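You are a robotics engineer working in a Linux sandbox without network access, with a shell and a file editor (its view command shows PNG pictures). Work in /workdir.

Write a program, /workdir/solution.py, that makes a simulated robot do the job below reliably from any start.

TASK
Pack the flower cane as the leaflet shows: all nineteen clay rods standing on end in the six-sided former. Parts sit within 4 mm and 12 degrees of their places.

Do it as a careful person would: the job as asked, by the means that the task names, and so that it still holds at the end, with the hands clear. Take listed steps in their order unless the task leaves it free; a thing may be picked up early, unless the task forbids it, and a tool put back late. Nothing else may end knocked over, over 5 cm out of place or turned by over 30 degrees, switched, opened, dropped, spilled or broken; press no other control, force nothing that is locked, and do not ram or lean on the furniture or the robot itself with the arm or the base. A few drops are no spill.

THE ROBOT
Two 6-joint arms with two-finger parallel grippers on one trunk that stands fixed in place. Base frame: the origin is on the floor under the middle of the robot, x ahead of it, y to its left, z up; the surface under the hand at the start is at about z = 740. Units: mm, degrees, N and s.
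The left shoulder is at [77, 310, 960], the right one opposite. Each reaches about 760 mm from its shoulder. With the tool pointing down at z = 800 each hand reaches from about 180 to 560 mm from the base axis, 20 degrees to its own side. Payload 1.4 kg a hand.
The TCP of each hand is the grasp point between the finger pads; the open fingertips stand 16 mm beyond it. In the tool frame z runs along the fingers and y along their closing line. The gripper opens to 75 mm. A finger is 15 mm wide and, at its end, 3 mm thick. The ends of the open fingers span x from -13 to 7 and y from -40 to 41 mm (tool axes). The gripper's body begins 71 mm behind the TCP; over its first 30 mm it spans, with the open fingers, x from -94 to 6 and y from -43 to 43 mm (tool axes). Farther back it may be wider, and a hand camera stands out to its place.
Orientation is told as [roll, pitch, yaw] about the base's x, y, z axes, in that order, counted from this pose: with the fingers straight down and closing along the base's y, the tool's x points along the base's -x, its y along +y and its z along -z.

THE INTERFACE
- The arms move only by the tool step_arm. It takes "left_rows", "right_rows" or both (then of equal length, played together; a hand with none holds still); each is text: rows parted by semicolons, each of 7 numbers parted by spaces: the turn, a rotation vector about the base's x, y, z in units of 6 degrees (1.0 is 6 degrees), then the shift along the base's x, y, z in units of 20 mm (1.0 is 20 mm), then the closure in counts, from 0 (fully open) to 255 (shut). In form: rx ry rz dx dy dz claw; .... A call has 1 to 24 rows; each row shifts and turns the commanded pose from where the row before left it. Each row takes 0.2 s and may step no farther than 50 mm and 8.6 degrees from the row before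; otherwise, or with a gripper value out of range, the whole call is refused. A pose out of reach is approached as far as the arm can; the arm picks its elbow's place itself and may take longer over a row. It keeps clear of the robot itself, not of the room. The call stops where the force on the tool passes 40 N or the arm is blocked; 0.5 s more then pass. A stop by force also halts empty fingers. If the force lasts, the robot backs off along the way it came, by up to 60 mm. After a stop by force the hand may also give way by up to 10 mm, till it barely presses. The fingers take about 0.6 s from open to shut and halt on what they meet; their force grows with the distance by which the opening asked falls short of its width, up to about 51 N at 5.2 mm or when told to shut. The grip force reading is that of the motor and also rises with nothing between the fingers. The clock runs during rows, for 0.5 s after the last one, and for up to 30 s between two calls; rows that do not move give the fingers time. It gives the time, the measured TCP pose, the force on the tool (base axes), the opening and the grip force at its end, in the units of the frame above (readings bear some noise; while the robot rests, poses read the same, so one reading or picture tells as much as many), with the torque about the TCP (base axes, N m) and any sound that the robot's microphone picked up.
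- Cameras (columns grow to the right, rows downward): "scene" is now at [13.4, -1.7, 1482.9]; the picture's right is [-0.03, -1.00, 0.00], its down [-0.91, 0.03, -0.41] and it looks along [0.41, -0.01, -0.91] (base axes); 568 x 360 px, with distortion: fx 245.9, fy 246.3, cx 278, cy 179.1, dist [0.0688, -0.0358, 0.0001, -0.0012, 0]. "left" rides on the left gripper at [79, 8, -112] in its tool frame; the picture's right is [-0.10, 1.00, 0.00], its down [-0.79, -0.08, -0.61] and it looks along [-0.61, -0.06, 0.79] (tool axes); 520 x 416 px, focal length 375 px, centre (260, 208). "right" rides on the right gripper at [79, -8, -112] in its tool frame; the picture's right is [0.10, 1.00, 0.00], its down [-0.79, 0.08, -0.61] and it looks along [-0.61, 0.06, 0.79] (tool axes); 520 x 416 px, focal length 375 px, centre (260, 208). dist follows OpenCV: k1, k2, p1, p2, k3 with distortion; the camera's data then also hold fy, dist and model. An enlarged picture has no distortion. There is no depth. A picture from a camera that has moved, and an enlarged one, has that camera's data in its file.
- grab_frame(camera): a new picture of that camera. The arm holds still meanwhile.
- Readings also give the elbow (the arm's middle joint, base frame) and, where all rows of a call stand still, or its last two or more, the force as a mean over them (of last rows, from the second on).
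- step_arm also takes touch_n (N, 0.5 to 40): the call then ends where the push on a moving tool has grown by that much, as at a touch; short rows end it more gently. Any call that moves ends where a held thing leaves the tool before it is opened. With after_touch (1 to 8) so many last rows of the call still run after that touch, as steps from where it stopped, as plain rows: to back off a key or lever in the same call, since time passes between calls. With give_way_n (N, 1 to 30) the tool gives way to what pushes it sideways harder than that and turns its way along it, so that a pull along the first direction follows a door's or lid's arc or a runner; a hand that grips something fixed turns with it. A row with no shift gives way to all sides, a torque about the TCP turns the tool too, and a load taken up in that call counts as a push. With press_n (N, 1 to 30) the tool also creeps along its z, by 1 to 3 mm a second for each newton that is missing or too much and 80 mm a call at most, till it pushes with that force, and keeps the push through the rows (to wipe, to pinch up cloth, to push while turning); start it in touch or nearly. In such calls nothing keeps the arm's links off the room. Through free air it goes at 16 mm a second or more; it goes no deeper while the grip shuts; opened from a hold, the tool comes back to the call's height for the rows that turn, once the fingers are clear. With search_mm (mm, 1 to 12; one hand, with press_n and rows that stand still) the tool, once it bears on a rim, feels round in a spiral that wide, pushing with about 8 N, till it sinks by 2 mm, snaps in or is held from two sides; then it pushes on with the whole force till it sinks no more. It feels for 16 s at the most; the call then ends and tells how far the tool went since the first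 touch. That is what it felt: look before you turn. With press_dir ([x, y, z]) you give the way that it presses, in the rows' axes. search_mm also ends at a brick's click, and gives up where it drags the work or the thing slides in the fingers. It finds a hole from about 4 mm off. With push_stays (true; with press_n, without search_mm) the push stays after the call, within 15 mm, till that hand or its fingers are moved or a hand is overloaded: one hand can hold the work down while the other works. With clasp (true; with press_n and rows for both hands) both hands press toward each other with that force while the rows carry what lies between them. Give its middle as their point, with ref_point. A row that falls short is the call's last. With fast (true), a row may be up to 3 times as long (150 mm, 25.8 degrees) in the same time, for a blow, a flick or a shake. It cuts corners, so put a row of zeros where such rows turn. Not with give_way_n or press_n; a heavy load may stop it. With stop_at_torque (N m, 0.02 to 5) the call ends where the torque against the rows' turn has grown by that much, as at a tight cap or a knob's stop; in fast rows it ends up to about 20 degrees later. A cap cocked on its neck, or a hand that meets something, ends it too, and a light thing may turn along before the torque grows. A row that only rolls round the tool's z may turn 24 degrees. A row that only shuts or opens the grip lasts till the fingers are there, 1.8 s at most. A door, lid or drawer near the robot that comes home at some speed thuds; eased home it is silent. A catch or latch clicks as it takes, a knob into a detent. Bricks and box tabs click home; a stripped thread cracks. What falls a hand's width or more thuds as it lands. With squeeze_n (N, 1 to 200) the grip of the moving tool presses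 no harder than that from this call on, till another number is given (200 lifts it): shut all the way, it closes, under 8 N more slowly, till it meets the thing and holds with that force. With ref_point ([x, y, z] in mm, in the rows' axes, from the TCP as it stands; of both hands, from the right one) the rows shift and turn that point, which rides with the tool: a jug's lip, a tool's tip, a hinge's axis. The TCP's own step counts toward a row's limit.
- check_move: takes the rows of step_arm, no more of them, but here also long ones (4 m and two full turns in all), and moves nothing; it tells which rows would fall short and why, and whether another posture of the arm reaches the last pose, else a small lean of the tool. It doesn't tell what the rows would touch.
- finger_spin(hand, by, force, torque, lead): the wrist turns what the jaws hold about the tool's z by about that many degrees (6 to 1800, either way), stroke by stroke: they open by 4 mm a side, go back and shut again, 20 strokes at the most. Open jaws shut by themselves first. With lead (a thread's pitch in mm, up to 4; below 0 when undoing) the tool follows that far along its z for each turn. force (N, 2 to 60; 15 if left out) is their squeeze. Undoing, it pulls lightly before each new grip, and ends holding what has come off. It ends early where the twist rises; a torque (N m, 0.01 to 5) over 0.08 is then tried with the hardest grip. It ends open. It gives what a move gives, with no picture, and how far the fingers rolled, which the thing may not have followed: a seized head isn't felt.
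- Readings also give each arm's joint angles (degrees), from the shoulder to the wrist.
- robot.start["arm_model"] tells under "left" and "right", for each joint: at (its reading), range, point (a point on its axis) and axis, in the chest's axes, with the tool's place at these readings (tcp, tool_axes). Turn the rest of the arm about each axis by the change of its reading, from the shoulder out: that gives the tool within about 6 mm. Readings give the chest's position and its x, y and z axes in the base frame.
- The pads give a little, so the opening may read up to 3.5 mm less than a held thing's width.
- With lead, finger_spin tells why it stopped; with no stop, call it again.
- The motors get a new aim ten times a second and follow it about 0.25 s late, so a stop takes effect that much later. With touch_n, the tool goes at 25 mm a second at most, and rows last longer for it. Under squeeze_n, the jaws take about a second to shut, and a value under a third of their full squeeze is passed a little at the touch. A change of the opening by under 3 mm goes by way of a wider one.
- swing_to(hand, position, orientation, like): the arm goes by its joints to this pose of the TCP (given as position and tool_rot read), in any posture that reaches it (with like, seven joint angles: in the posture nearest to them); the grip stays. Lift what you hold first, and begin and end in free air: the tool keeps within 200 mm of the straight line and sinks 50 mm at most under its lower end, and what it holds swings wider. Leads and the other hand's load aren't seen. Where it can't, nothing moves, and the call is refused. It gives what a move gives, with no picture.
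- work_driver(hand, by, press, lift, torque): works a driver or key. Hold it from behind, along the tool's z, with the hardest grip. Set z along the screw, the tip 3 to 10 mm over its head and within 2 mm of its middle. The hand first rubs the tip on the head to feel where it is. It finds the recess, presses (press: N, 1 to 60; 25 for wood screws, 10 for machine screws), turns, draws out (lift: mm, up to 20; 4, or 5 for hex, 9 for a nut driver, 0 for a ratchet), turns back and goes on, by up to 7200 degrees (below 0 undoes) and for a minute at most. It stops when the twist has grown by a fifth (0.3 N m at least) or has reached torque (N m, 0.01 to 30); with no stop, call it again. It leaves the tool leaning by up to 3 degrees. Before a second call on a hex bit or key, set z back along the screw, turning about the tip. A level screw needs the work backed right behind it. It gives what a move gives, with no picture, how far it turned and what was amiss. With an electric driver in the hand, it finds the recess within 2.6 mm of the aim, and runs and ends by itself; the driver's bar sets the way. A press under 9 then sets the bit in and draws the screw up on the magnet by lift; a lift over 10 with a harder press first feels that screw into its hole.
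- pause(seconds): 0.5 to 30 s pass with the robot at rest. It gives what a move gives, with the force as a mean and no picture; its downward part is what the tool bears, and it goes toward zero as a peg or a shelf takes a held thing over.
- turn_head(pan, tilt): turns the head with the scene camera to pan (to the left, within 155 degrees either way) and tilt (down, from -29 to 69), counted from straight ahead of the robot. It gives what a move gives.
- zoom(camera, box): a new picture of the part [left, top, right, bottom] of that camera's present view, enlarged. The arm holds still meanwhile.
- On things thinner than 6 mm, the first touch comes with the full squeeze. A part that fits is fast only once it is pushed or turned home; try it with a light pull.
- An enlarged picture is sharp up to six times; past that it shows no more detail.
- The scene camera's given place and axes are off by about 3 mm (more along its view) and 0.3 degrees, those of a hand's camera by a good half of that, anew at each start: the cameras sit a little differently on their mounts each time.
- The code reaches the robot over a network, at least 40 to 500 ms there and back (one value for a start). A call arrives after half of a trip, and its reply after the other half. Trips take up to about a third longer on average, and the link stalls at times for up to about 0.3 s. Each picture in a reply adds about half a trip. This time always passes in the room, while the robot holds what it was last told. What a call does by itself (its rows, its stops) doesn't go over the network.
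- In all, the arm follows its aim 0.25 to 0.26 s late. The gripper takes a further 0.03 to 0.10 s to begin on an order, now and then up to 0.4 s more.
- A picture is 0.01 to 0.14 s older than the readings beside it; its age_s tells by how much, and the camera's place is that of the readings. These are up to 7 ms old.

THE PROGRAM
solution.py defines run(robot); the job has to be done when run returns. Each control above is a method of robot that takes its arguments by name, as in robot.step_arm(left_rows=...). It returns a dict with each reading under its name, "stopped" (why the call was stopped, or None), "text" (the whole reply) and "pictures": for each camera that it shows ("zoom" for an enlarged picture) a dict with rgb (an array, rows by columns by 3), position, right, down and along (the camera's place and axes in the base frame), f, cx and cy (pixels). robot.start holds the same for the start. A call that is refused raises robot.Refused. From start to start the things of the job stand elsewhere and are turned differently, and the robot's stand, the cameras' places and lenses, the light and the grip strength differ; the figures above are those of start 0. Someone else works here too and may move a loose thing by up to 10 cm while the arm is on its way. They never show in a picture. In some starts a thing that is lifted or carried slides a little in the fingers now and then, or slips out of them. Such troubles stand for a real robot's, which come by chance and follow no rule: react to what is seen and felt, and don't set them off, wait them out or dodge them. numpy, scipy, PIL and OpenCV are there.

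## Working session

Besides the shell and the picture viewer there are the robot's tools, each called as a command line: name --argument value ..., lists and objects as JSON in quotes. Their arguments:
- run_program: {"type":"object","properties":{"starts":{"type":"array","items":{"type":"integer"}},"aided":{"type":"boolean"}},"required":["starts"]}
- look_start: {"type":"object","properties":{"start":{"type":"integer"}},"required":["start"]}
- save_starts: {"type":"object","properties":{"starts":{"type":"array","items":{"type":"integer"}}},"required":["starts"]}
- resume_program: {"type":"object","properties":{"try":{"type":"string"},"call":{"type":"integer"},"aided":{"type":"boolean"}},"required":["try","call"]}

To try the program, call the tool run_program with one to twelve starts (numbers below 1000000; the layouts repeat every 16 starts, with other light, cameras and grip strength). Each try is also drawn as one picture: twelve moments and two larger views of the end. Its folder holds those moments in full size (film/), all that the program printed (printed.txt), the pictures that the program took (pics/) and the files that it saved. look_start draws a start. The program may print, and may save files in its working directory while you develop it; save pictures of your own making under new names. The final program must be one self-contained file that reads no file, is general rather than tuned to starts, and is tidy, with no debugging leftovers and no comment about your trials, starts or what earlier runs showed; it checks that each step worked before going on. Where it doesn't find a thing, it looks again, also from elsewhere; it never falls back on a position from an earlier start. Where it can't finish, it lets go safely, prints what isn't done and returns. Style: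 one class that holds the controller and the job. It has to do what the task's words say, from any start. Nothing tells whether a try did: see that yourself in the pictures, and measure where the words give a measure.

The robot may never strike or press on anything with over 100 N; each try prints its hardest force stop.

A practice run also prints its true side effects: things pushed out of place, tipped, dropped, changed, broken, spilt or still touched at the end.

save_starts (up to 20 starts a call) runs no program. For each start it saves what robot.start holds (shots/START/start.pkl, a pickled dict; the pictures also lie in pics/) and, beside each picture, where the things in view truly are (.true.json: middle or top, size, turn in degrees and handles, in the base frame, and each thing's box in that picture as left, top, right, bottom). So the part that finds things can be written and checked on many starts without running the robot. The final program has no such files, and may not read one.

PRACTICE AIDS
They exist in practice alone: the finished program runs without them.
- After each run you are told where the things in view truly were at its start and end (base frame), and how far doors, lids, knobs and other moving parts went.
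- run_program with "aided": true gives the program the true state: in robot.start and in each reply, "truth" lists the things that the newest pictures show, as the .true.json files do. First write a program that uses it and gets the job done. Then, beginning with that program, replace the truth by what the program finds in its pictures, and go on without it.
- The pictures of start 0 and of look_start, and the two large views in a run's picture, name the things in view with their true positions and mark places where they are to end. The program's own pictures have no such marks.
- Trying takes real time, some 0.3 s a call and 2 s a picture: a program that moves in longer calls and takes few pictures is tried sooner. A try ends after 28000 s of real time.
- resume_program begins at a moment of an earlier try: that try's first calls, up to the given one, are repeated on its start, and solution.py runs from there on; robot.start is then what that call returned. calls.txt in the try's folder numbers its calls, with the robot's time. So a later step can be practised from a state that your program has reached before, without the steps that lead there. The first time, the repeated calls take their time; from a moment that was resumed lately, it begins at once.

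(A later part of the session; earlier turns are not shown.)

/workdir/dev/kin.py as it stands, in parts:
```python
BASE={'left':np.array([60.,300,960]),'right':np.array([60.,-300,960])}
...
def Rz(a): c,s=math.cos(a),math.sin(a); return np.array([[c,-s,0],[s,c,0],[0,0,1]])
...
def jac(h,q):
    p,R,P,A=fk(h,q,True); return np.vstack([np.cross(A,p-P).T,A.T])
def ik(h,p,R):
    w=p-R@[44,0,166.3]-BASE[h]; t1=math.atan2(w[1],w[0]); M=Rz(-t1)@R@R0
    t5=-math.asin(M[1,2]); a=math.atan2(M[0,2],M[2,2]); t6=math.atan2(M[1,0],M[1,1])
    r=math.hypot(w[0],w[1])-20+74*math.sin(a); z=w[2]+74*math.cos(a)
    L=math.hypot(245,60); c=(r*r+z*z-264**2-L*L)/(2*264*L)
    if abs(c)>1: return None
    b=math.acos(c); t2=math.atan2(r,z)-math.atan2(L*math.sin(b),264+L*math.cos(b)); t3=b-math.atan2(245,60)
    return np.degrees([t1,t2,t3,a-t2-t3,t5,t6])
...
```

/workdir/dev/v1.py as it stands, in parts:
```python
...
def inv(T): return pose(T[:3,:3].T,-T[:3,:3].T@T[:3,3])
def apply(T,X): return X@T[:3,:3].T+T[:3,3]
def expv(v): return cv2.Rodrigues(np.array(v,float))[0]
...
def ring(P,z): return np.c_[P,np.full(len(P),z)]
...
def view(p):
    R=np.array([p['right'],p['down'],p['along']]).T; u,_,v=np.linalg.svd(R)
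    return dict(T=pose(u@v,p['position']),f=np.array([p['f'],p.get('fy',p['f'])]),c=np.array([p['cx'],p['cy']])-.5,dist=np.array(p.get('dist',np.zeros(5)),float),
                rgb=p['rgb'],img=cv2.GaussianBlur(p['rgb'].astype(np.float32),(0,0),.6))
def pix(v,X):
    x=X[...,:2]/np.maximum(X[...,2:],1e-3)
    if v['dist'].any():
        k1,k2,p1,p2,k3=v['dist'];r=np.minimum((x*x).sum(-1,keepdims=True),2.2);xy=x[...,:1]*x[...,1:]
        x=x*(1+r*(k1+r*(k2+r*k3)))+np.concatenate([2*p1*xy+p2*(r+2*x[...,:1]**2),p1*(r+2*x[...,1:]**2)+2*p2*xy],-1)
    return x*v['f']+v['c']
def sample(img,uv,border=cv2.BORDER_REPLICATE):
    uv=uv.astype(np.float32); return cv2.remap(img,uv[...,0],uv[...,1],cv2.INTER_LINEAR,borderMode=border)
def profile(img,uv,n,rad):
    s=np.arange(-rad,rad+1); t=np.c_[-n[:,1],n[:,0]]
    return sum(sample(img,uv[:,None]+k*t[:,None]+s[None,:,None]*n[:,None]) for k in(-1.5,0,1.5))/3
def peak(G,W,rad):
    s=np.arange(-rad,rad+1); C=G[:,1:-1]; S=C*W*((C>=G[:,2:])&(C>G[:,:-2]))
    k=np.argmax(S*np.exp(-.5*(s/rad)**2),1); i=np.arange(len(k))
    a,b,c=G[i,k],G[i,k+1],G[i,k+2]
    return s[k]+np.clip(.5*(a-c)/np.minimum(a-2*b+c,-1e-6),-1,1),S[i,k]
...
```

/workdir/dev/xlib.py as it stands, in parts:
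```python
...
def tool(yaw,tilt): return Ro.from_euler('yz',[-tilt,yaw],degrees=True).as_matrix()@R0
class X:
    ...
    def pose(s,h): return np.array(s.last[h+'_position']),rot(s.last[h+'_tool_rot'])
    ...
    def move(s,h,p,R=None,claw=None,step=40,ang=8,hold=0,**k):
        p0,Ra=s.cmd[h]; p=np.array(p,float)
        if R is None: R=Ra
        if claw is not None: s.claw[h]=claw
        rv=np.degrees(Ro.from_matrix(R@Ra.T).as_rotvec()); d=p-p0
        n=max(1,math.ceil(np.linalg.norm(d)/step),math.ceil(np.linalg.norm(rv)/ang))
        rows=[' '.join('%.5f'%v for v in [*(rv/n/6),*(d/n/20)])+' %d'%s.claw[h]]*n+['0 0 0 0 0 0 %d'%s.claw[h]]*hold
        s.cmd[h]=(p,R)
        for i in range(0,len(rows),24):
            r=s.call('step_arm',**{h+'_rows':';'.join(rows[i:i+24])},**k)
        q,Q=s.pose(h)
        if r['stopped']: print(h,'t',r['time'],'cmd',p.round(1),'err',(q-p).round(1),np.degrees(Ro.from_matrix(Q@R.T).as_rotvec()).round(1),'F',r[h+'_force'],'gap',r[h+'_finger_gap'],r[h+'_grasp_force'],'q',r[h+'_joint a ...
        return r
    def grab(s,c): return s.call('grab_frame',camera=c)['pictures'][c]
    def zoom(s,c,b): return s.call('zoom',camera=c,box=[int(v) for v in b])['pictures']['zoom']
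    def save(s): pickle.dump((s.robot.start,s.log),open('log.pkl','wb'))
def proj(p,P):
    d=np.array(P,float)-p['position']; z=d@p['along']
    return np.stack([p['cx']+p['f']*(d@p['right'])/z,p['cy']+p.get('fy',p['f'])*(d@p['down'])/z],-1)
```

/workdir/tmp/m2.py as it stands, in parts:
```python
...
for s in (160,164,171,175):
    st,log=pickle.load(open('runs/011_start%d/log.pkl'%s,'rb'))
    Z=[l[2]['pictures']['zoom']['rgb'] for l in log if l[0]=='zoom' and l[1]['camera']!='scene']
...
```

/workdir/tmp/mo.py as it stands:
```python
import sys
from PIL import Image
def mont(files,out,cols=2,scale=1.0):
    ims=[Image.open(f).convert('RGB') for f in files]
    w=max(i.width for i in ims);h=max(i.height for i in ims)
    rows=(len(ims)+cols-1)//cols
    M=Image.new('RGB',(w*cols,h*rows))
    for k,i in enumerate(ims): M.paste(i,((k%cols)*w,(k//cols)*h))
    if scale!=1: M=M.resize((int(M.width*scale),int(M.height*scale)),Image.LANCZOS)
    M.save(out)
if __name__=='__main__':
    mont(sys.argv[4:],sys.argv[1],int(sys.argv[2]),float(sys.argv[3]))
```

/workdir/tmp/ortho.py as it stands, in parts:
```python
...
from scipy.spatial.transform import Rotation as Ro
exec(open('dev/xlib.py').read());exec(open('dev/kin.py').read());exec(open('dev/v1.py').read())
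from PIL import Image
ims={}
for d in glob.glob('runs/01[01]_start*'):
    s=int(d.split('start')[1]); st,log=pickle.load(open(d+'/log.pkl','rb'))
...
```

View /workdir/tmp/a.png

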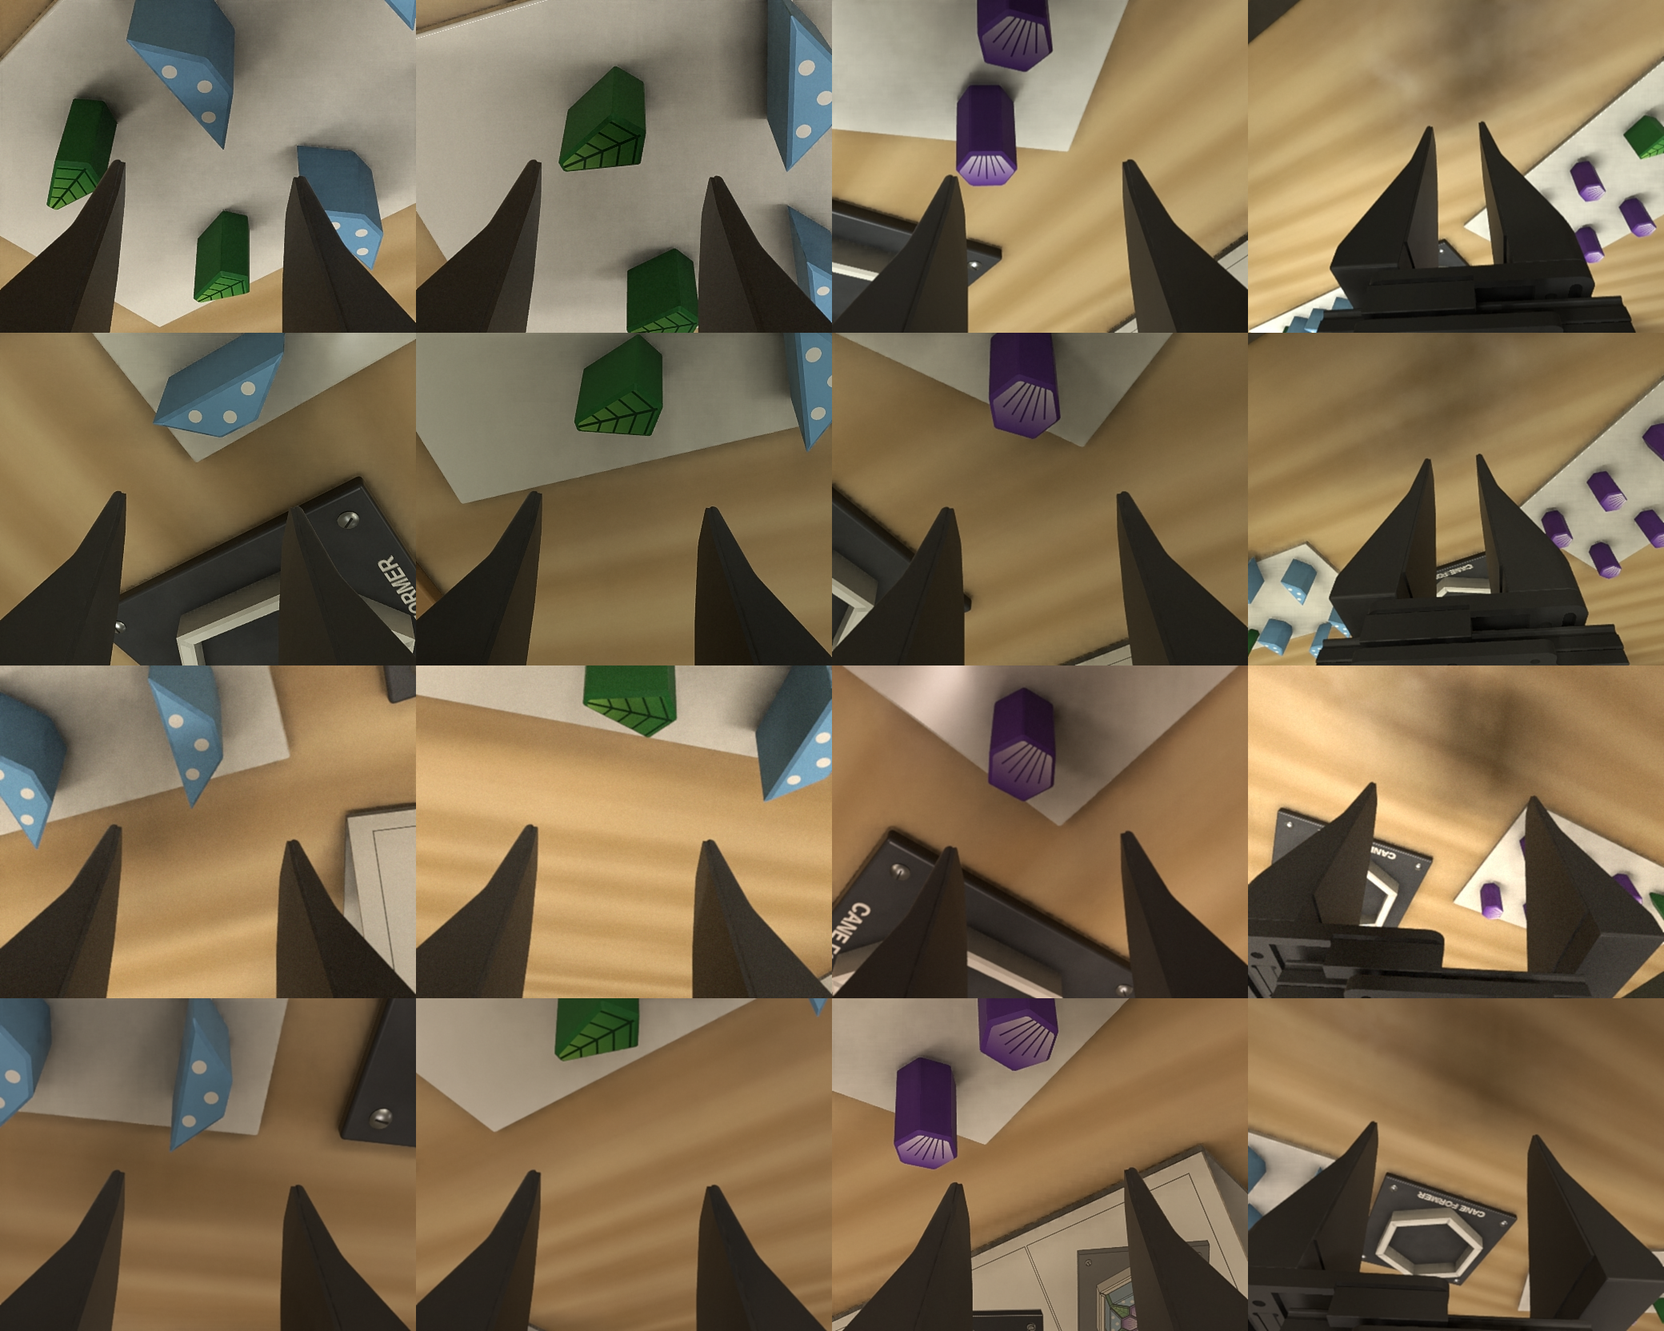

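```bash
cd /workdir; cat > tmp/col.py <<'EOF'
import sys,pickle,glob,numpy as np,cv2,math
from scipy.spatial.transform import Rotation as Ro
exec(open('dev/xlib.py').read());exec(open('dev/kin.py').read());exec(open('dev/v1.py').read())
from PIL import Image
W=800;H=np.zeros((2,W,W));C=np.zeros((2,W,W,3))
for d in glob.glob('runs/01[01]_start*'):
    st,log=pickle.load(open(d+'/log.pkl','rb'))
    for l in log:
        if l[0]!='zoom': continue
        k=int(l[1]['camera']!='scene');rgb=l[2]['pictures']['zoom']['rgb']
        I=cv2.GaussianBlur(rgb.astype(np.float32),(0,0),1).reshape(-1,3);L=np.log(I+12)
        a,b=L[:,0]-L[:,1],L[:,2]-L[:,1]
        i=np.clip(((1.5-b)*200).astype(int),0,W-1);j=np.clip(((a+2)*200).astype(int),0,W-1)
        np.add.at(H[k],(i,j),1);np.add.at(C[k],(i,j),I)
out=[]
for k in (0,1):
    im=C[k]/np.maximum(H[k],1)[...,None];im=im/np.maximum(im.max(2,keepdims=True),1)*255*np.clip(np.log(H[k]+1)/6,0,1)[...,None];im=im.astype(np.uint8)
    for g in range(0,W,100):
        cv2.line(im,(g,0),(g,W),(60,60,60));cv2.line(im,(0,g),(W,g),(60,60,60));cv2.putText(im,'%.1f'%(g/200-2),(g,12),0,.45,(255,255,255));cv2.putText(im,'%.1f'%(1.5-g/200),(0,g),0,.45,(255,255,255))
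    out.append(im)
Image.fromarray(np.hstack(out)).save('tmp/a.png')
EOF
python3 tmp/col.py
```

```text
(no output)
```

View /workdir/tmp/a.png

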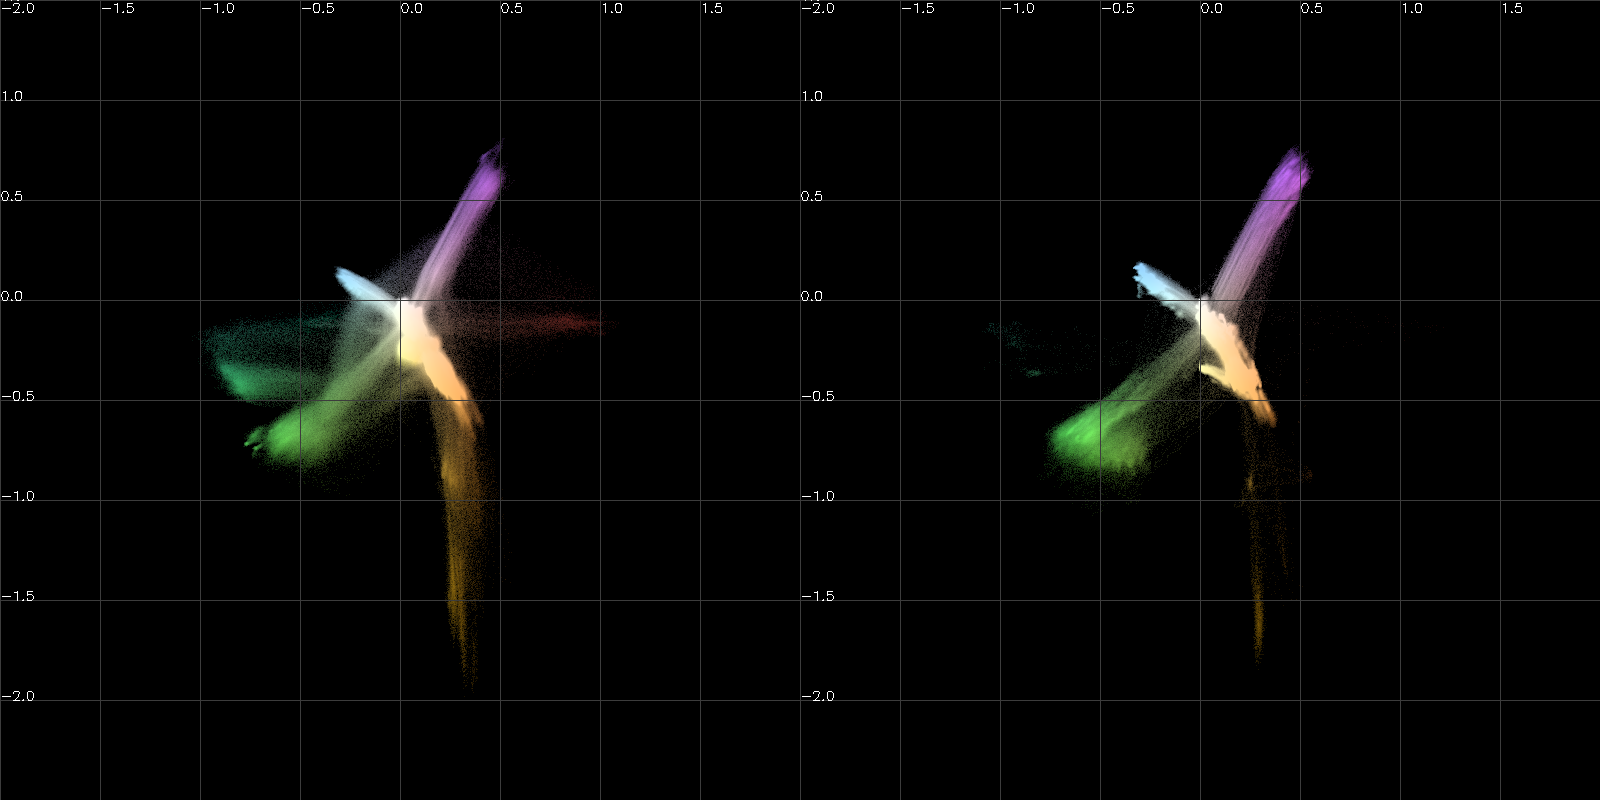

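```bash
cd /workdir; cat > dev/e7.py <<'EOF'
import cv2
def classes(rgb):
    L=np.log(cv2.GaussianBlur(rgb.astype(np.float32),(0,0),.8)+12);a,b=L[...,0]-L[...,1],L[...,2]-L[...,1]
    return dict(filler=(a<-.11)&(b>-.08),petal=(a>.05)&(b+.3*a>.12),leaf=(a<-.15)&(b<-.35)&(b<.65*a),centre=(a>.1)&(b<-.95))
def run(robot):
    x=X(robot)
    for h,kind,P in (('right','filler',[500,-239,763]),('right','leaf',[365,-475,757]),('left','petal',[407,149,763]),('left','centre',[434,292,763])):
        P=np.array(P,float);d=P-BASE[h];b=math.degrees(math.atan2(d[1],d[0]))
        x.move(h,P+[-30,0,140],tool(b,10))
        for yaw,tilt in ((-70,0),(-70,30),(-20,35),(0,5),(-20,-30),(50,-30),(75,0),(60,30),(30,45)):
            R=tool(b+yaw,tilt);ray=R@np.array([-.55,0,.83]);ray/=np.linalg.norm(ray)
            for D in range(150,260,5):
                cam=P-D*ray;tcp=cam-R@[79,0,-112]
                if tcp[2]>P[2]+55: break
            if ik(h,tcp+10*d/np.linalg.norm(d),R) is None: print('skip',kind,yaw,tilt);continue
            x.move(h,tcp,R,hold=3)
            p=x.grab(h);u=proj(p,P)
            n,lab,st,c=cv2.connectedComponentsWithStats(cv2.morphologyEx(classes(p['rgb'])[kind].astype(np.uint8),cv2.MORPH_CLOSE,np.ones((3,3))))
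            ks=[k for k in range(1,n) if st[k,4]>300]
            if not ks: continue
            k=min(ks,key=lambda k:np.linalg.norm(c[k]-u));u=st[k,:2]+st[k,2:4]/2;w=max(st[k,2],st[k,3]*1.25)*.62;w=min(max(w,44),90)
            x.log[-1][2]['kind']=kind;x.log[-1][2]['P']=P
            x.zoom(h,[u[0]-w,u[1]-.8*w,u[0]+w,u[1]+.8*w])
        x.move(h,P+[-30,0,140],tool(b,10))
        if kind in('leaf','centre'):
            s=1 if h=='left' else -1
            x.move(h,[250,s*250,900],tool(-s*20,0))
            x.move(h,[260,s*60,840],tool(-s*90,-10))
            for claw in (0,100,190,255):
                x.move(h,*x.cmd[h],claw=claw,hold=5);p=x.grab(h);g=x.last[h+'_finger_gap']
                for sg in ((-1,1) if claw<150 else (0,)):
                    u=proj(p,x.pose(h)[0]+x.pose(h)[1]@[0,sg*g/2,2]);x.zoom(h,[u[0]-65,u[1]-52,u[0]+65,u[1]+52])
            x.move(h,[250,s*250,900],tool(-s*20,0),claw=0);x.move(h,[250,s*450,950],tool(0,0))
    x.save()
EOF
cat dev/xlib.py dev/kin.py dev/e7.py > solution.py
```

```text
(no output)
```

run_program --starts '[160]' --aided true

```text
start 160: the program ran to its end; ended at 165 s after 140 calls; force stops 0; side effects: none; picture: runs/012_start160/film.png
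truly, at the start (base frame, mm): petal rod middle [451.0, 44.0, 763.0], turned -76.0 degrees; petal rod middle [429.0, 97.0, 763.0], turned -79.0 degrees; petal rod middle [407.0, 149.0, 763.0], turned -78.0 degrees; petal rod middle [520.0, 73.0, 763.0], turned -58.0 degrees; petal rod middle [498.0, 126.0, 763.0], turned -75.0 degrees; petal rod middle [476.0, 178.0, 763.0], turned -70.0 degrees; leaf rod middle [384.0, 204.0, 763.0], turned -79.0 degrees; leaf rod middle [453.0, 233.0, 763.0], turned -70.0 degrees; leaf rod middle [361.0, 258.0, 763.0], turned -79.0 degrees; leaf rod middle [524.0, -411.0, 763.0], turned -72.0 degrees; leaf rod middle [598.0, -401.0, 763.0], turned -84.0 degrees; leaf rod middle [365.0, -475.0, 757.0], turned 169.0 degrees; filler rod middle [500.0, -239.0, 763.0], turned -94.0 degrees; filler rod middle [508.0, -296.0, 763.0], turned -77.0 degrees; filler rod middle [516.0, -352.0, 763.0], turned -90.0 degrees; filler rod middle [580.0, -228.0, 763.0], turned -86.0 degrees
truly, at the end (base frame, mm): petal rod middle [451.0, 44.0, 763.0], turned -76.0 degrees; petal rod middle [429.0, 97.0, 763.0], turned -79.0 degrees; petal rod middle [457.0, 151.0, 763.0], turned -80.0 degrees; petal rod middle [520.0, 73.0, 763.0], turned -58.0 degrees; petal rod middle [498.0, 126.0, 763.0], turned -75.0 degrees; petal rod middle [476.0, 178.0, 763.0], turned -70.0 degrees; leaf rod middle [384.0, 204.0, 763.0], turned -79.0 degrees; leaf rod middle [453.0, 233.0, 763.0], turned -70.0 degrees; leaf rod middle [361.0, 258.0, 763.0], turned -79.0 degrees; leaf rod middle [524.0, -411.0, 763.0], turned -72.0 degrees; leaf rod middle [598.0, -401.0, 763.0], turned -84.0 degrees; leaf rod middle [365.0, -475.0, 757.0], turned 169.0 degrees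; filler rod middle [500.0, -239.0, 763.0], turned -94.0 degrees; filler rod middle [508.0, -296.0, 763.0], turned -77.0 degrees; filler rod middle [516.0, -352.0, 763.0], turned -90.0 degrees; filler rod middle [580.0, -228.0, 763.0], turned -86.0 degrees
skip filler -20 -30
skip filler 50 -30
skip petal -20 -30
skip centre -20 -30
```

```bash
cd /workdir; cat > tmp/m2.py <<'EOF'
import sys,pickle,glob,numpy as np,cv2
from PIL import Image
st,log=pickle.load(open('runs/012_start160/log.pkl','rb'))
Z=[l[2]['pictures']['zoom']['rgb'] for i,l in enumerate(log) if l[0]=='zoom' and 'kind' in log[i-1][2]]
F=[l[2]['pictures']['zoom']['rgb'] for i,l in enumerate(log) if l[0]=='zoom' and 'kind' not in log[i-1][2]]
def g(Z,c,fn,s):
    Z=[cv2.resize(z,(int(520*s),int(416*s)),interpolation=cv2.INTER_AREA) for z in Z]
    while len(Z)%c: Z.append(Z[0]*0)
    Image.fromarray(np.vstack([np.hstack(Z[i:i+c]) for i in range(0,len(Z),c)])).save(fn)
g(Z,6,'tmp/a.png',.6);g([np.uint8(255*(f/255.)**.6) for f in F[:6]],3,'tmp/b.png',1)
EOF
python3 tmp/m2.py
```

```text
(no output)
```

View /workdir/tmp/a.png

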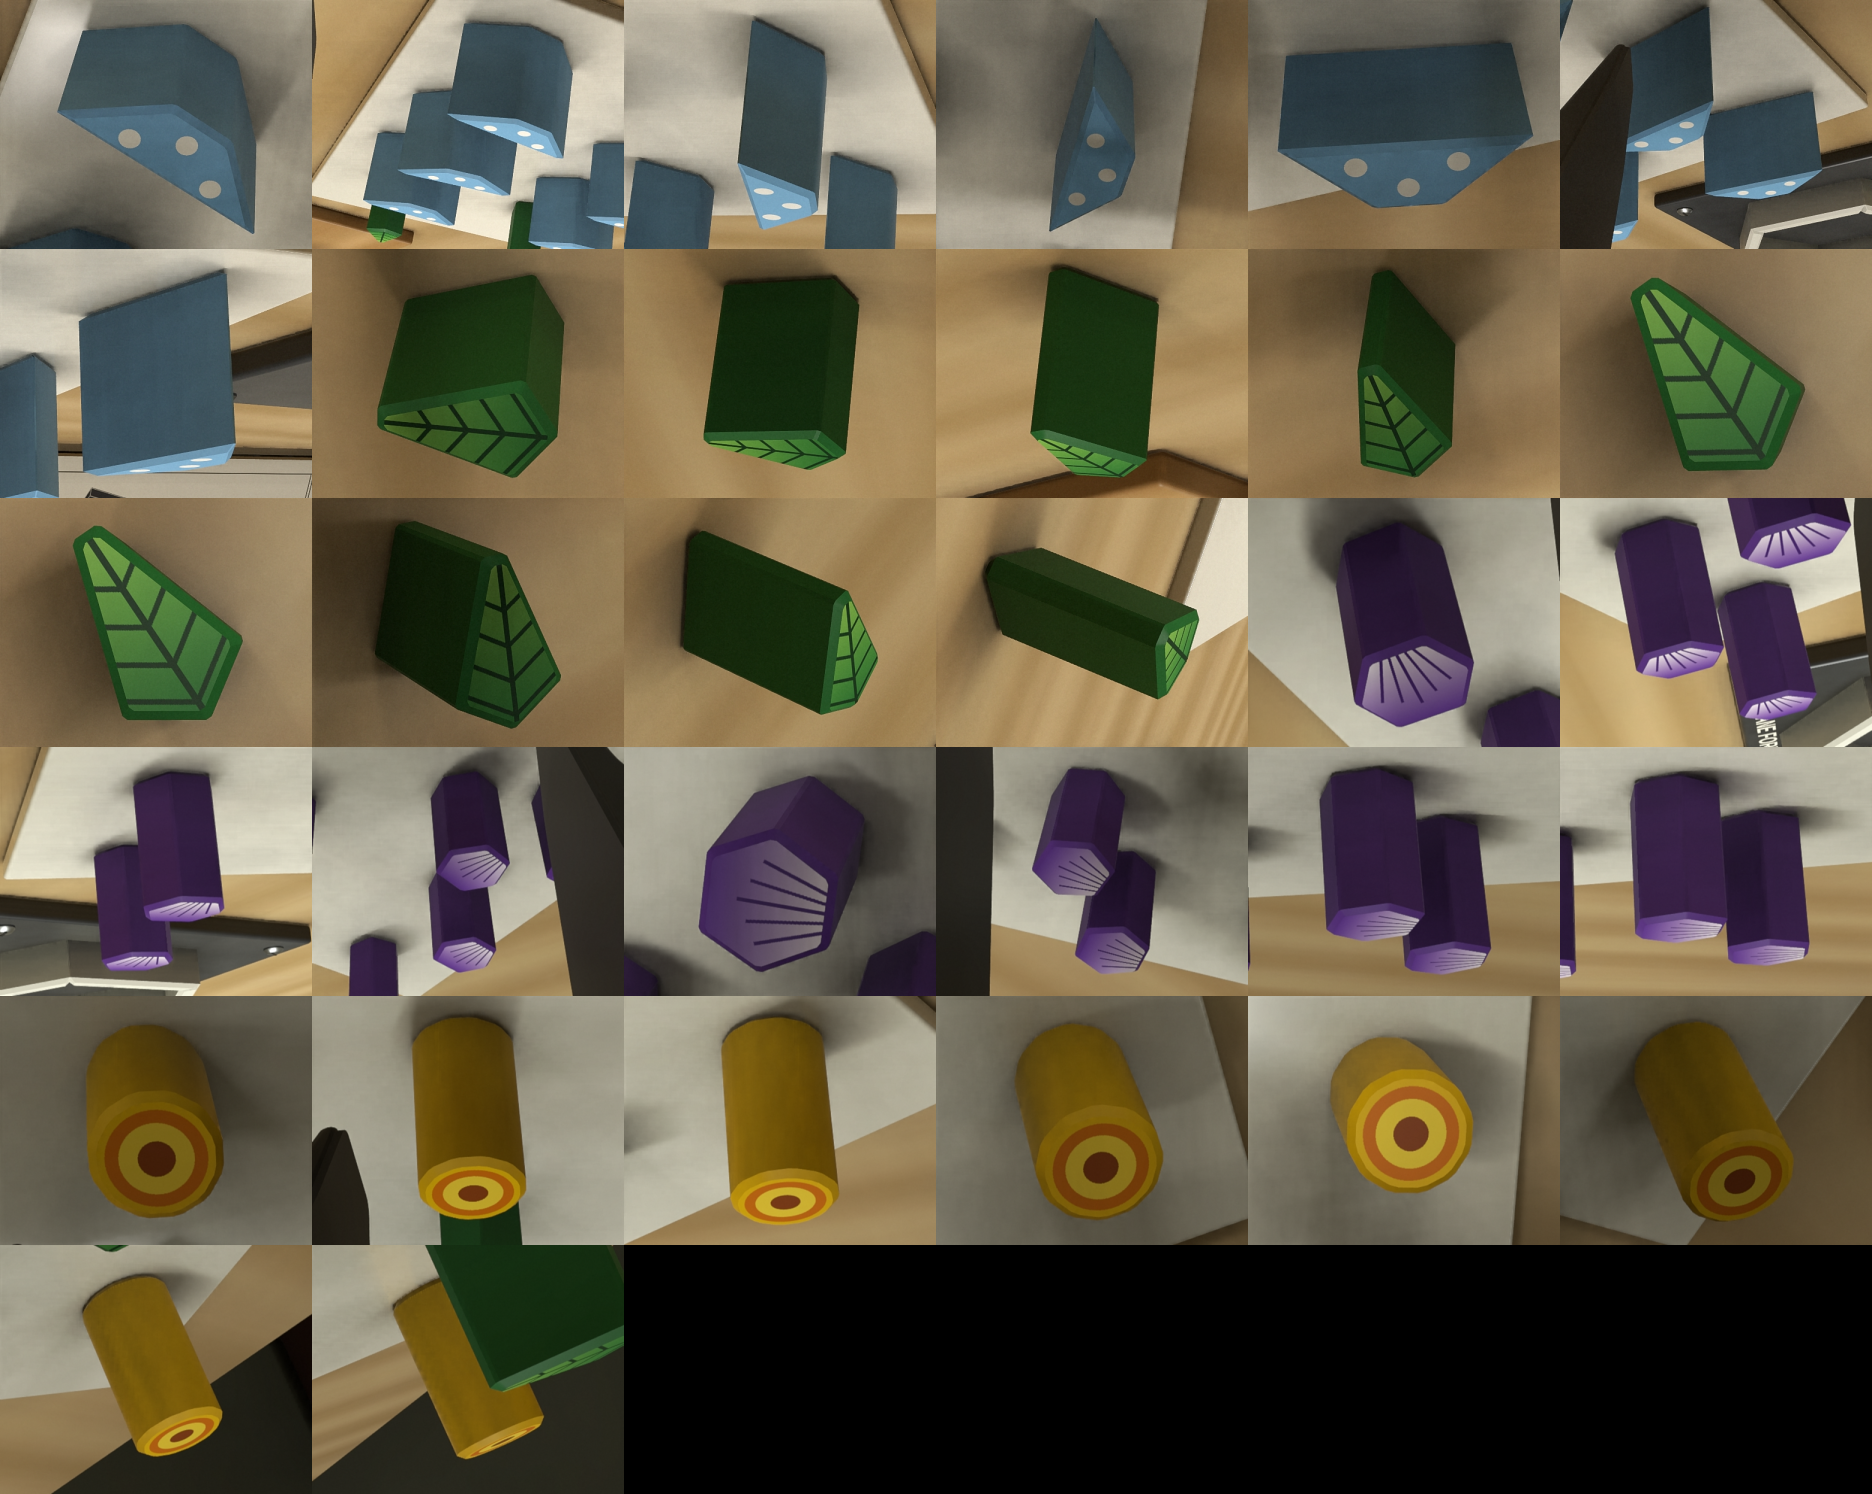

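View /workdir/tmp/b.png

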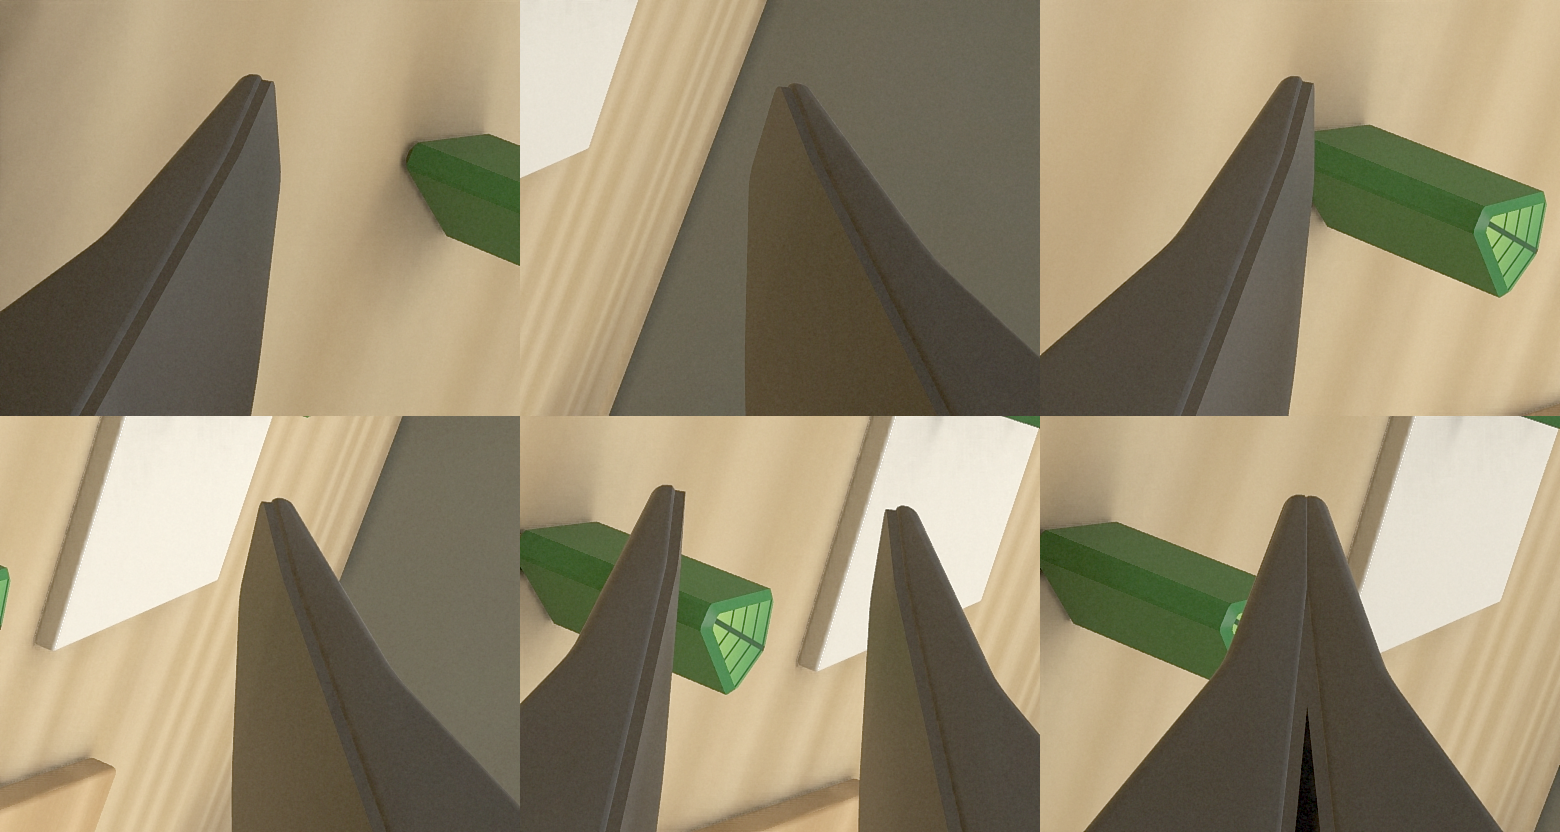

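```bash
cd /workdir; cat > tmp/fitshape.py <<'EOF'
import sys,pickle,glob,numpy as np,cv2,math
from scipy.spatial.transform import Rotation as Ro
from scipy.optimize import least_squares
exec(open('dev/xlib.py').read());exec(open('dev/kin.py').read());exec(open('dev/v1.py').read())
from PIL import Image
np.set_printoptions(precision=2,suppress=True,linewidth=150)
def soft(v,kind):
    L=np.log(v['img']+12);a,b=L[...,0]-L[...,1],L[...,2]-L[...,1]
    s=dict(filler=np.minimum(-a-.09,b+.1)/.08,petal=np.minimum(a-.05,b+.3*a-.1)/.1,leaf=np.minimum(np.minimum(-a-.12,-b-.3),.65*a-b+.05)/.1,centre=np.minimum(a-.05,-b-.85)/.15)[kind]
    return np.clip(.5+s/2,0,1).astype(np.float32)
def sym(h): h=np.reshape(h,(-1,2)); return np.vstack([h,h[::-1]*[1,-1]])
def prism(B,Tp,c): return np.vstack([ring(B,17-c),ring(B,c-17),ring(Tp,17),ring(Tp,-17)])
t=np.arange(24)*np.pi/12
SH=dict(filler=(lambda p:prism(sym([7,p[0],7-p[1],p[0],p[2],p[3]]),sym(p[4:8]),p[8]),[22.5,.3,-7,5.7,6.5,20,-6,5,1.2],-94),
 leaf=(lambda p:prism(sym([13.5,p[0],p[1],p[2],p[3],p[4],p[5],p[6]]),sym(p[7:13]),p[13]),[1.6,-7.3,8.8,-8,8.6,-13.5,.4,12.3,1,-7.2,7.6,-12.2,.2,1.2],169),
 petal=(lambda p:prism(sym([9.5,p[0],p[1],p[2],p[3],p[4]]),sym(p[5:11]),p[11]),[5.5,0,11,-9.5,5.5,8.3,4.8,0,9.6,-8.3,4.8,1.2],-80),
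 centre=(lambda p:prism(p[0]*np.c_[np.cos(t),np.sin(t)],p[1]*np.c_[np.cos(t),np.sin(t)],p[2]),[9.4,8.2,1.2],0))
def hull(v,V,T):
    uv=pix(v,apply(T,V));H=uv[cv2.convexHull(uv.astype(np.float32),returnPoints=False)[:,0]];E=np.roll(H,-1,0)-H;L=np.linalg.norm(E,axis=1)+1e-9
    return H,E,L,np.c_[E[:,1],-E[:,0]]/L[:,None]
def edges(v,V,T,rad):
    H,E,L,N=hull(v,V,T);s=np.arange(0,L.sum(),4.);cs=np.r_[0,np.cumsum(L)];k=np.searchsorted(cs,s,'right')-1
    uv=H[k]+E[k]*((s-cs[k])/L[k])[:,None];n=N[k];ok=(uv>6).all(1)&(uv<[514,410]).all(1);uv,n=uv[ok],n[ok]
    P=profile(v['img'],uv,n,rad+2);G=np.linalg.norm(P[:,2:]-P[:,:-2],axis=2)/2;C=profile(v['cls'],uv,n,rad+4)
    o,w=peak(G,C[:,:-8]*(1-C[:,8:]),rad);ok=w>2
    return uv[ok]+o[ok,None]*n[ok]
def dist(v,V,T,U):
    H,E,L,N=hull(v,V,T);d=U[:,None]-H;s=np.clip((d*E).sum(2)/L**2,0,1);D=np.linalg.norm(d-s[...,None]*E,axis=2).min(1)
    return D*np.where(((d*N).sum(2)>0).any(1),1,-1)
def moved(T,d): return pose(expv(d[3:]/20)@T[:3,:3],T[:3,3]+d[:3])
st,log=pickle.load(open('runs/012_start160/log.pkl','rb'))
kind=sys.argv[1];f,p,yaw=SH[kind];p=np.array(p,float);VS=[]
for i,l in enumerate(log):
    if l[0]=='zoom' and log[i-1][2].get('kind')==kind:
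        v=view(l[2]['pictures']['zoom']);v['cls']=soft(v,kind);P=log[i-1][2]['P'] if kind!='petal' else [457,151,763]
        T=inv(v['T'])@pose(Rz(np.radians(yaw)),P);best=[]
        for a in(-8,-4,0,4,8):
          for s in(.95,1,1.05):
            T2=pose(T[:3,:3]@Rz(np.radians(a)),T[:3,3]*s)
            for _ in range(2):
                H=hull(v,f(p),T2)[0];o=H.min(0)-10;K=np.zeros(np.int32(H.max(0)-o+10)[::-1],np.uint8);cv2.fillConvexPoly(K,np.int32(H-o),1)
                K=K*1.-(cv2.dilate(K,np.ones((17,17)))-K)*1.;K2=cv2.erode(np.uint8(K>0),np.ones((17,17)));K=np.float32(K-.8*K2)
                S=cv2.matchTemplate(cv2.copyMakeBorder(v['cls'],60,60,60,60,cv2.BORDER_CONSTANT,value=0)-.5,K,cv2.TM_CCORR)/np.abs(K).sum();_,m,_,loc=cv2.minMaxLoc(S)
                u=pix(v,T2[:3,3])+loc-o-60;d1=np.r_[(u-v['c'])/v['f'],1];d1/=np.linalg.norm(d1);d0=T2[:3,3]/np.linalg.norm(T2[:3,3]);T2=pose(expv(np.cross(d0,d1)))@T2
            best.append((m,T2))
        T=max(best,key=lambda b:b[0])[1]
        for rad in(16,8,4):
            U=edges(v,f(p),T,rad);T=moved(T,least_squares(lambda d:np.r_[dist(v,f(p),moved(T,d),U),d*.2],np.zeros(6),loss='cauchy',f_scale=rad/5,diff_step=None,x_scale=1).x)
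        VS.append([v,T])
p0=p.copy();n=len(p)
for rad in(6,4,3):
    US=[edges(v,f(p),T,rad) for v,T in VS]
    def res(x): V=f(x[:n]);return np.concatenate([dist(v,V,moved(T,x[n+6*i:n+6*i+6]),U) for i,((v,T),U) in enumerate(zip(VS,US))]+[(x[:n]-p0)*.3,x[n:]*.1])
    r=least_squares(res,np.r_[p,np.zeros(6*len(VS))],loss='cauchy',f_scale=.4,max_nfev=25);p=r.x[:n]
    for i,a in enumerate(VS): a[1]=moved(a[1],r.x[n+6*i:n+6*i+6])
    print(p,'mad',np.median(np.abs(r.fun)))
print('sd',np.sqrt(np.diag(np.linalg.inv(r.jac.T@r.jac)))[:n]*.5)
ims=[];tops=[]
g=np.arange(-24,24,.1) if kind=='filler' else np.arange(-15,15,1/16);G=np.stack(np.meshgrid(g,g,[17.]),-1)[:,:,0]
for (v,T),U in zip(VS,US):
    im=v['rgb'].copy();d=dist(v,f(p),T,U)
    for u,e in zip(U,d): cv2.circle(im,np.int32(u),1,(0,255,0) if abs(e)<.5 else (255,0,0) if e>0 else (0,0,255),-1)
    ims.append(cv2.resize(im,(360,288),interpolation=cv2.INTER_AREA));c=-(T[:3,2]@T[:3,3])/np.linalg.norm(T[:3,3])
    tops.append((c,sample(v['img'],pix(v,apply(T,G)))))
tops.sort(key=lambda t:-t[0])
pickle.dump((p,VS,tops,g),open('tmp/shape_%s.pkl'%kind,'wb'))
while len(ims)%5: ims.append(ims[0]*0)
tt=np.hstack([cv2.resize(np.uint8(np.clip(t[1]*200/np.percentile(t[1][160:320,160:320],99),0,255)),(450,450)) for t in tops[:4]])
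Image.fromarray(np.vstack([np.hstack(ims[i:i+5]) for i in range(0,len(ims),5)]+[tt])).save('tmp/s_%s.png'%kind)
EOF
(for k in filler petal; do echo $k; python3 tmp/fitshape.py $k; done) > tmp/o1.txt 2>&1 & (for k in leaf centre; do echo $k; python3 tmp/fitshape.py $k; done) > tmp/o2.txt 2>&1; wait; cat tmp/o1.txt tmp/o2.txt; python3 tmp/mo.py tmp/a.png 1 0.8 tmp/s_filler.png tmp/s_petal.png
```

```text
filler
[22.49 -0.   -7.13  6.28  6.53 19.77 -6.17  5.12  1.19] mad 0.1353189923140229
[22.48 -0.   -7.16  6.34  6.52 19.74 -6.21  5.13  1.19] mad 0.12178680431002586
[22.48  0.   -7.16  6.36  6.51 19.74 -6.22  5.13  1.19] mad 0.12355953594482937
sd [0.07 0.1  0.07 0.04 0.07 0.25 0.08 0.18 0.06]
petal
[ 6.06  0.   10.95 -9.46  5.47  8.    5.59  0.15  9.16 -8.01  4.87  1.27] mad 0.11016510076522669
[ 6.07  0.01 10.95 -9.47  5.48  8.03  5.61  0.21  9.19 -8.07  4.87  1.25] mad 0.10084517636933642
[ 6.07  0.01 10.95 -9.47  5.48  7.95  5.6   0.25  9.1  -8.08  4.86  1.25] mad 0.0978360876858662
sd [0.03 0.03 0.03 0.05 0.03 0.1  0.09 0.13 0.13 0.12 0.08 0.04]
leaf
[  1.7   -7.38   8.82  -8.     8.57 -13.46   0.22  12.28   1.02  -7.15   7.58 -12.13   0.16   1.19] mad 0.13276001141460794
[  1.7   -7.38   8.82  -8.     8.57 -13.46   0.21  12.28   1.02  -7.15   7.58 -12.13   0.16   1.18] mad 0.11769781282611716
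[  1.71  -7.38   8.82  -8.     8.57 -13.46   0.21  12.28   1.03  -7.15   7.58 -12.13   0.16   1.18] mad 0.11698685766750828
sd [0.02 0.07 0.02 0.06 0.04 0.07 0.04 0.12 0.07 0.08 0.1  0.93 1.38 0.04]
centre
[9.62 8.24 1.32] mad 0.2133807785032837
[9.67 8.44 1.19] mad 0.16739415936858462
[9.67 8.46 1.18] mad 0.16299998252325854
sd [0.02 0.08 0.05]
```

View /workdir/tmp/a.png

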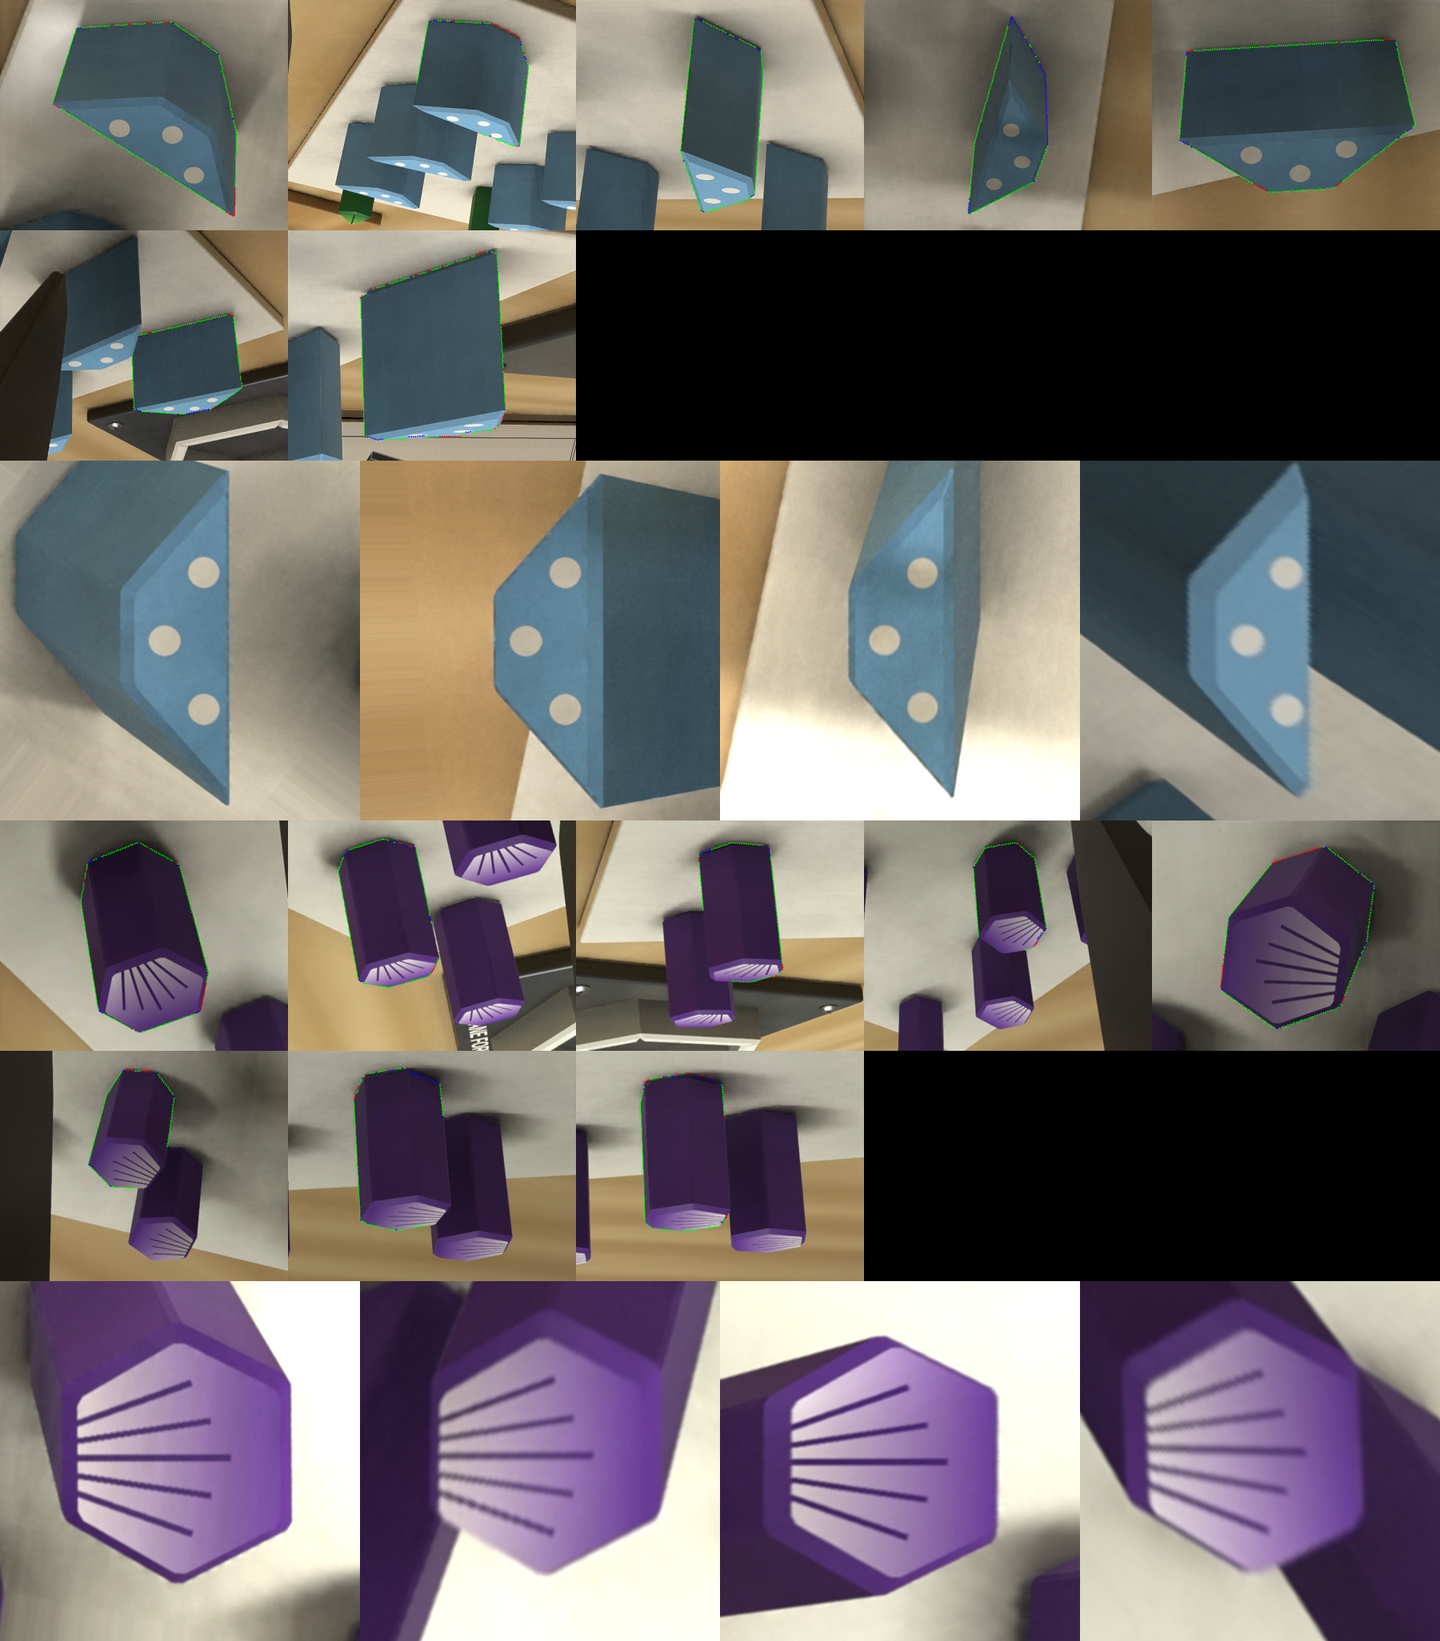

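```bash
cd /workdir; cat > tmp/t.py <<'EOF'
import pickle,numpy as np,cv2
from PIL import Image
o=[]
for k in('leaf','centre','petal'):
    p,VS,tops,g=pickle.load(open('tmp/shape_%s.pkl'%k,'rb'));t=tops[0][1]
    im=cv2.resize(np.uint8(np.clip(t*190/np.percentile(t[160:320,160:320],99),0,255)),(600,600),interpolation=cv2.INTER_CUBIC)
    for x in range(-14,15,2):
        for y in range(-14,15,2): cv2.circle(im,(int((x+15)*20),int((y+15)*20)),2 if x*y==0 else 1,(255,0,0) if x%10==0 or y%10==0 else (0,200,255),-1)
    o.append(im)
Image.fromarray(np.hstack(o)).save('tmp/a.png')
EOF
python3 tmp/t.py
```

```text
(no output)
```

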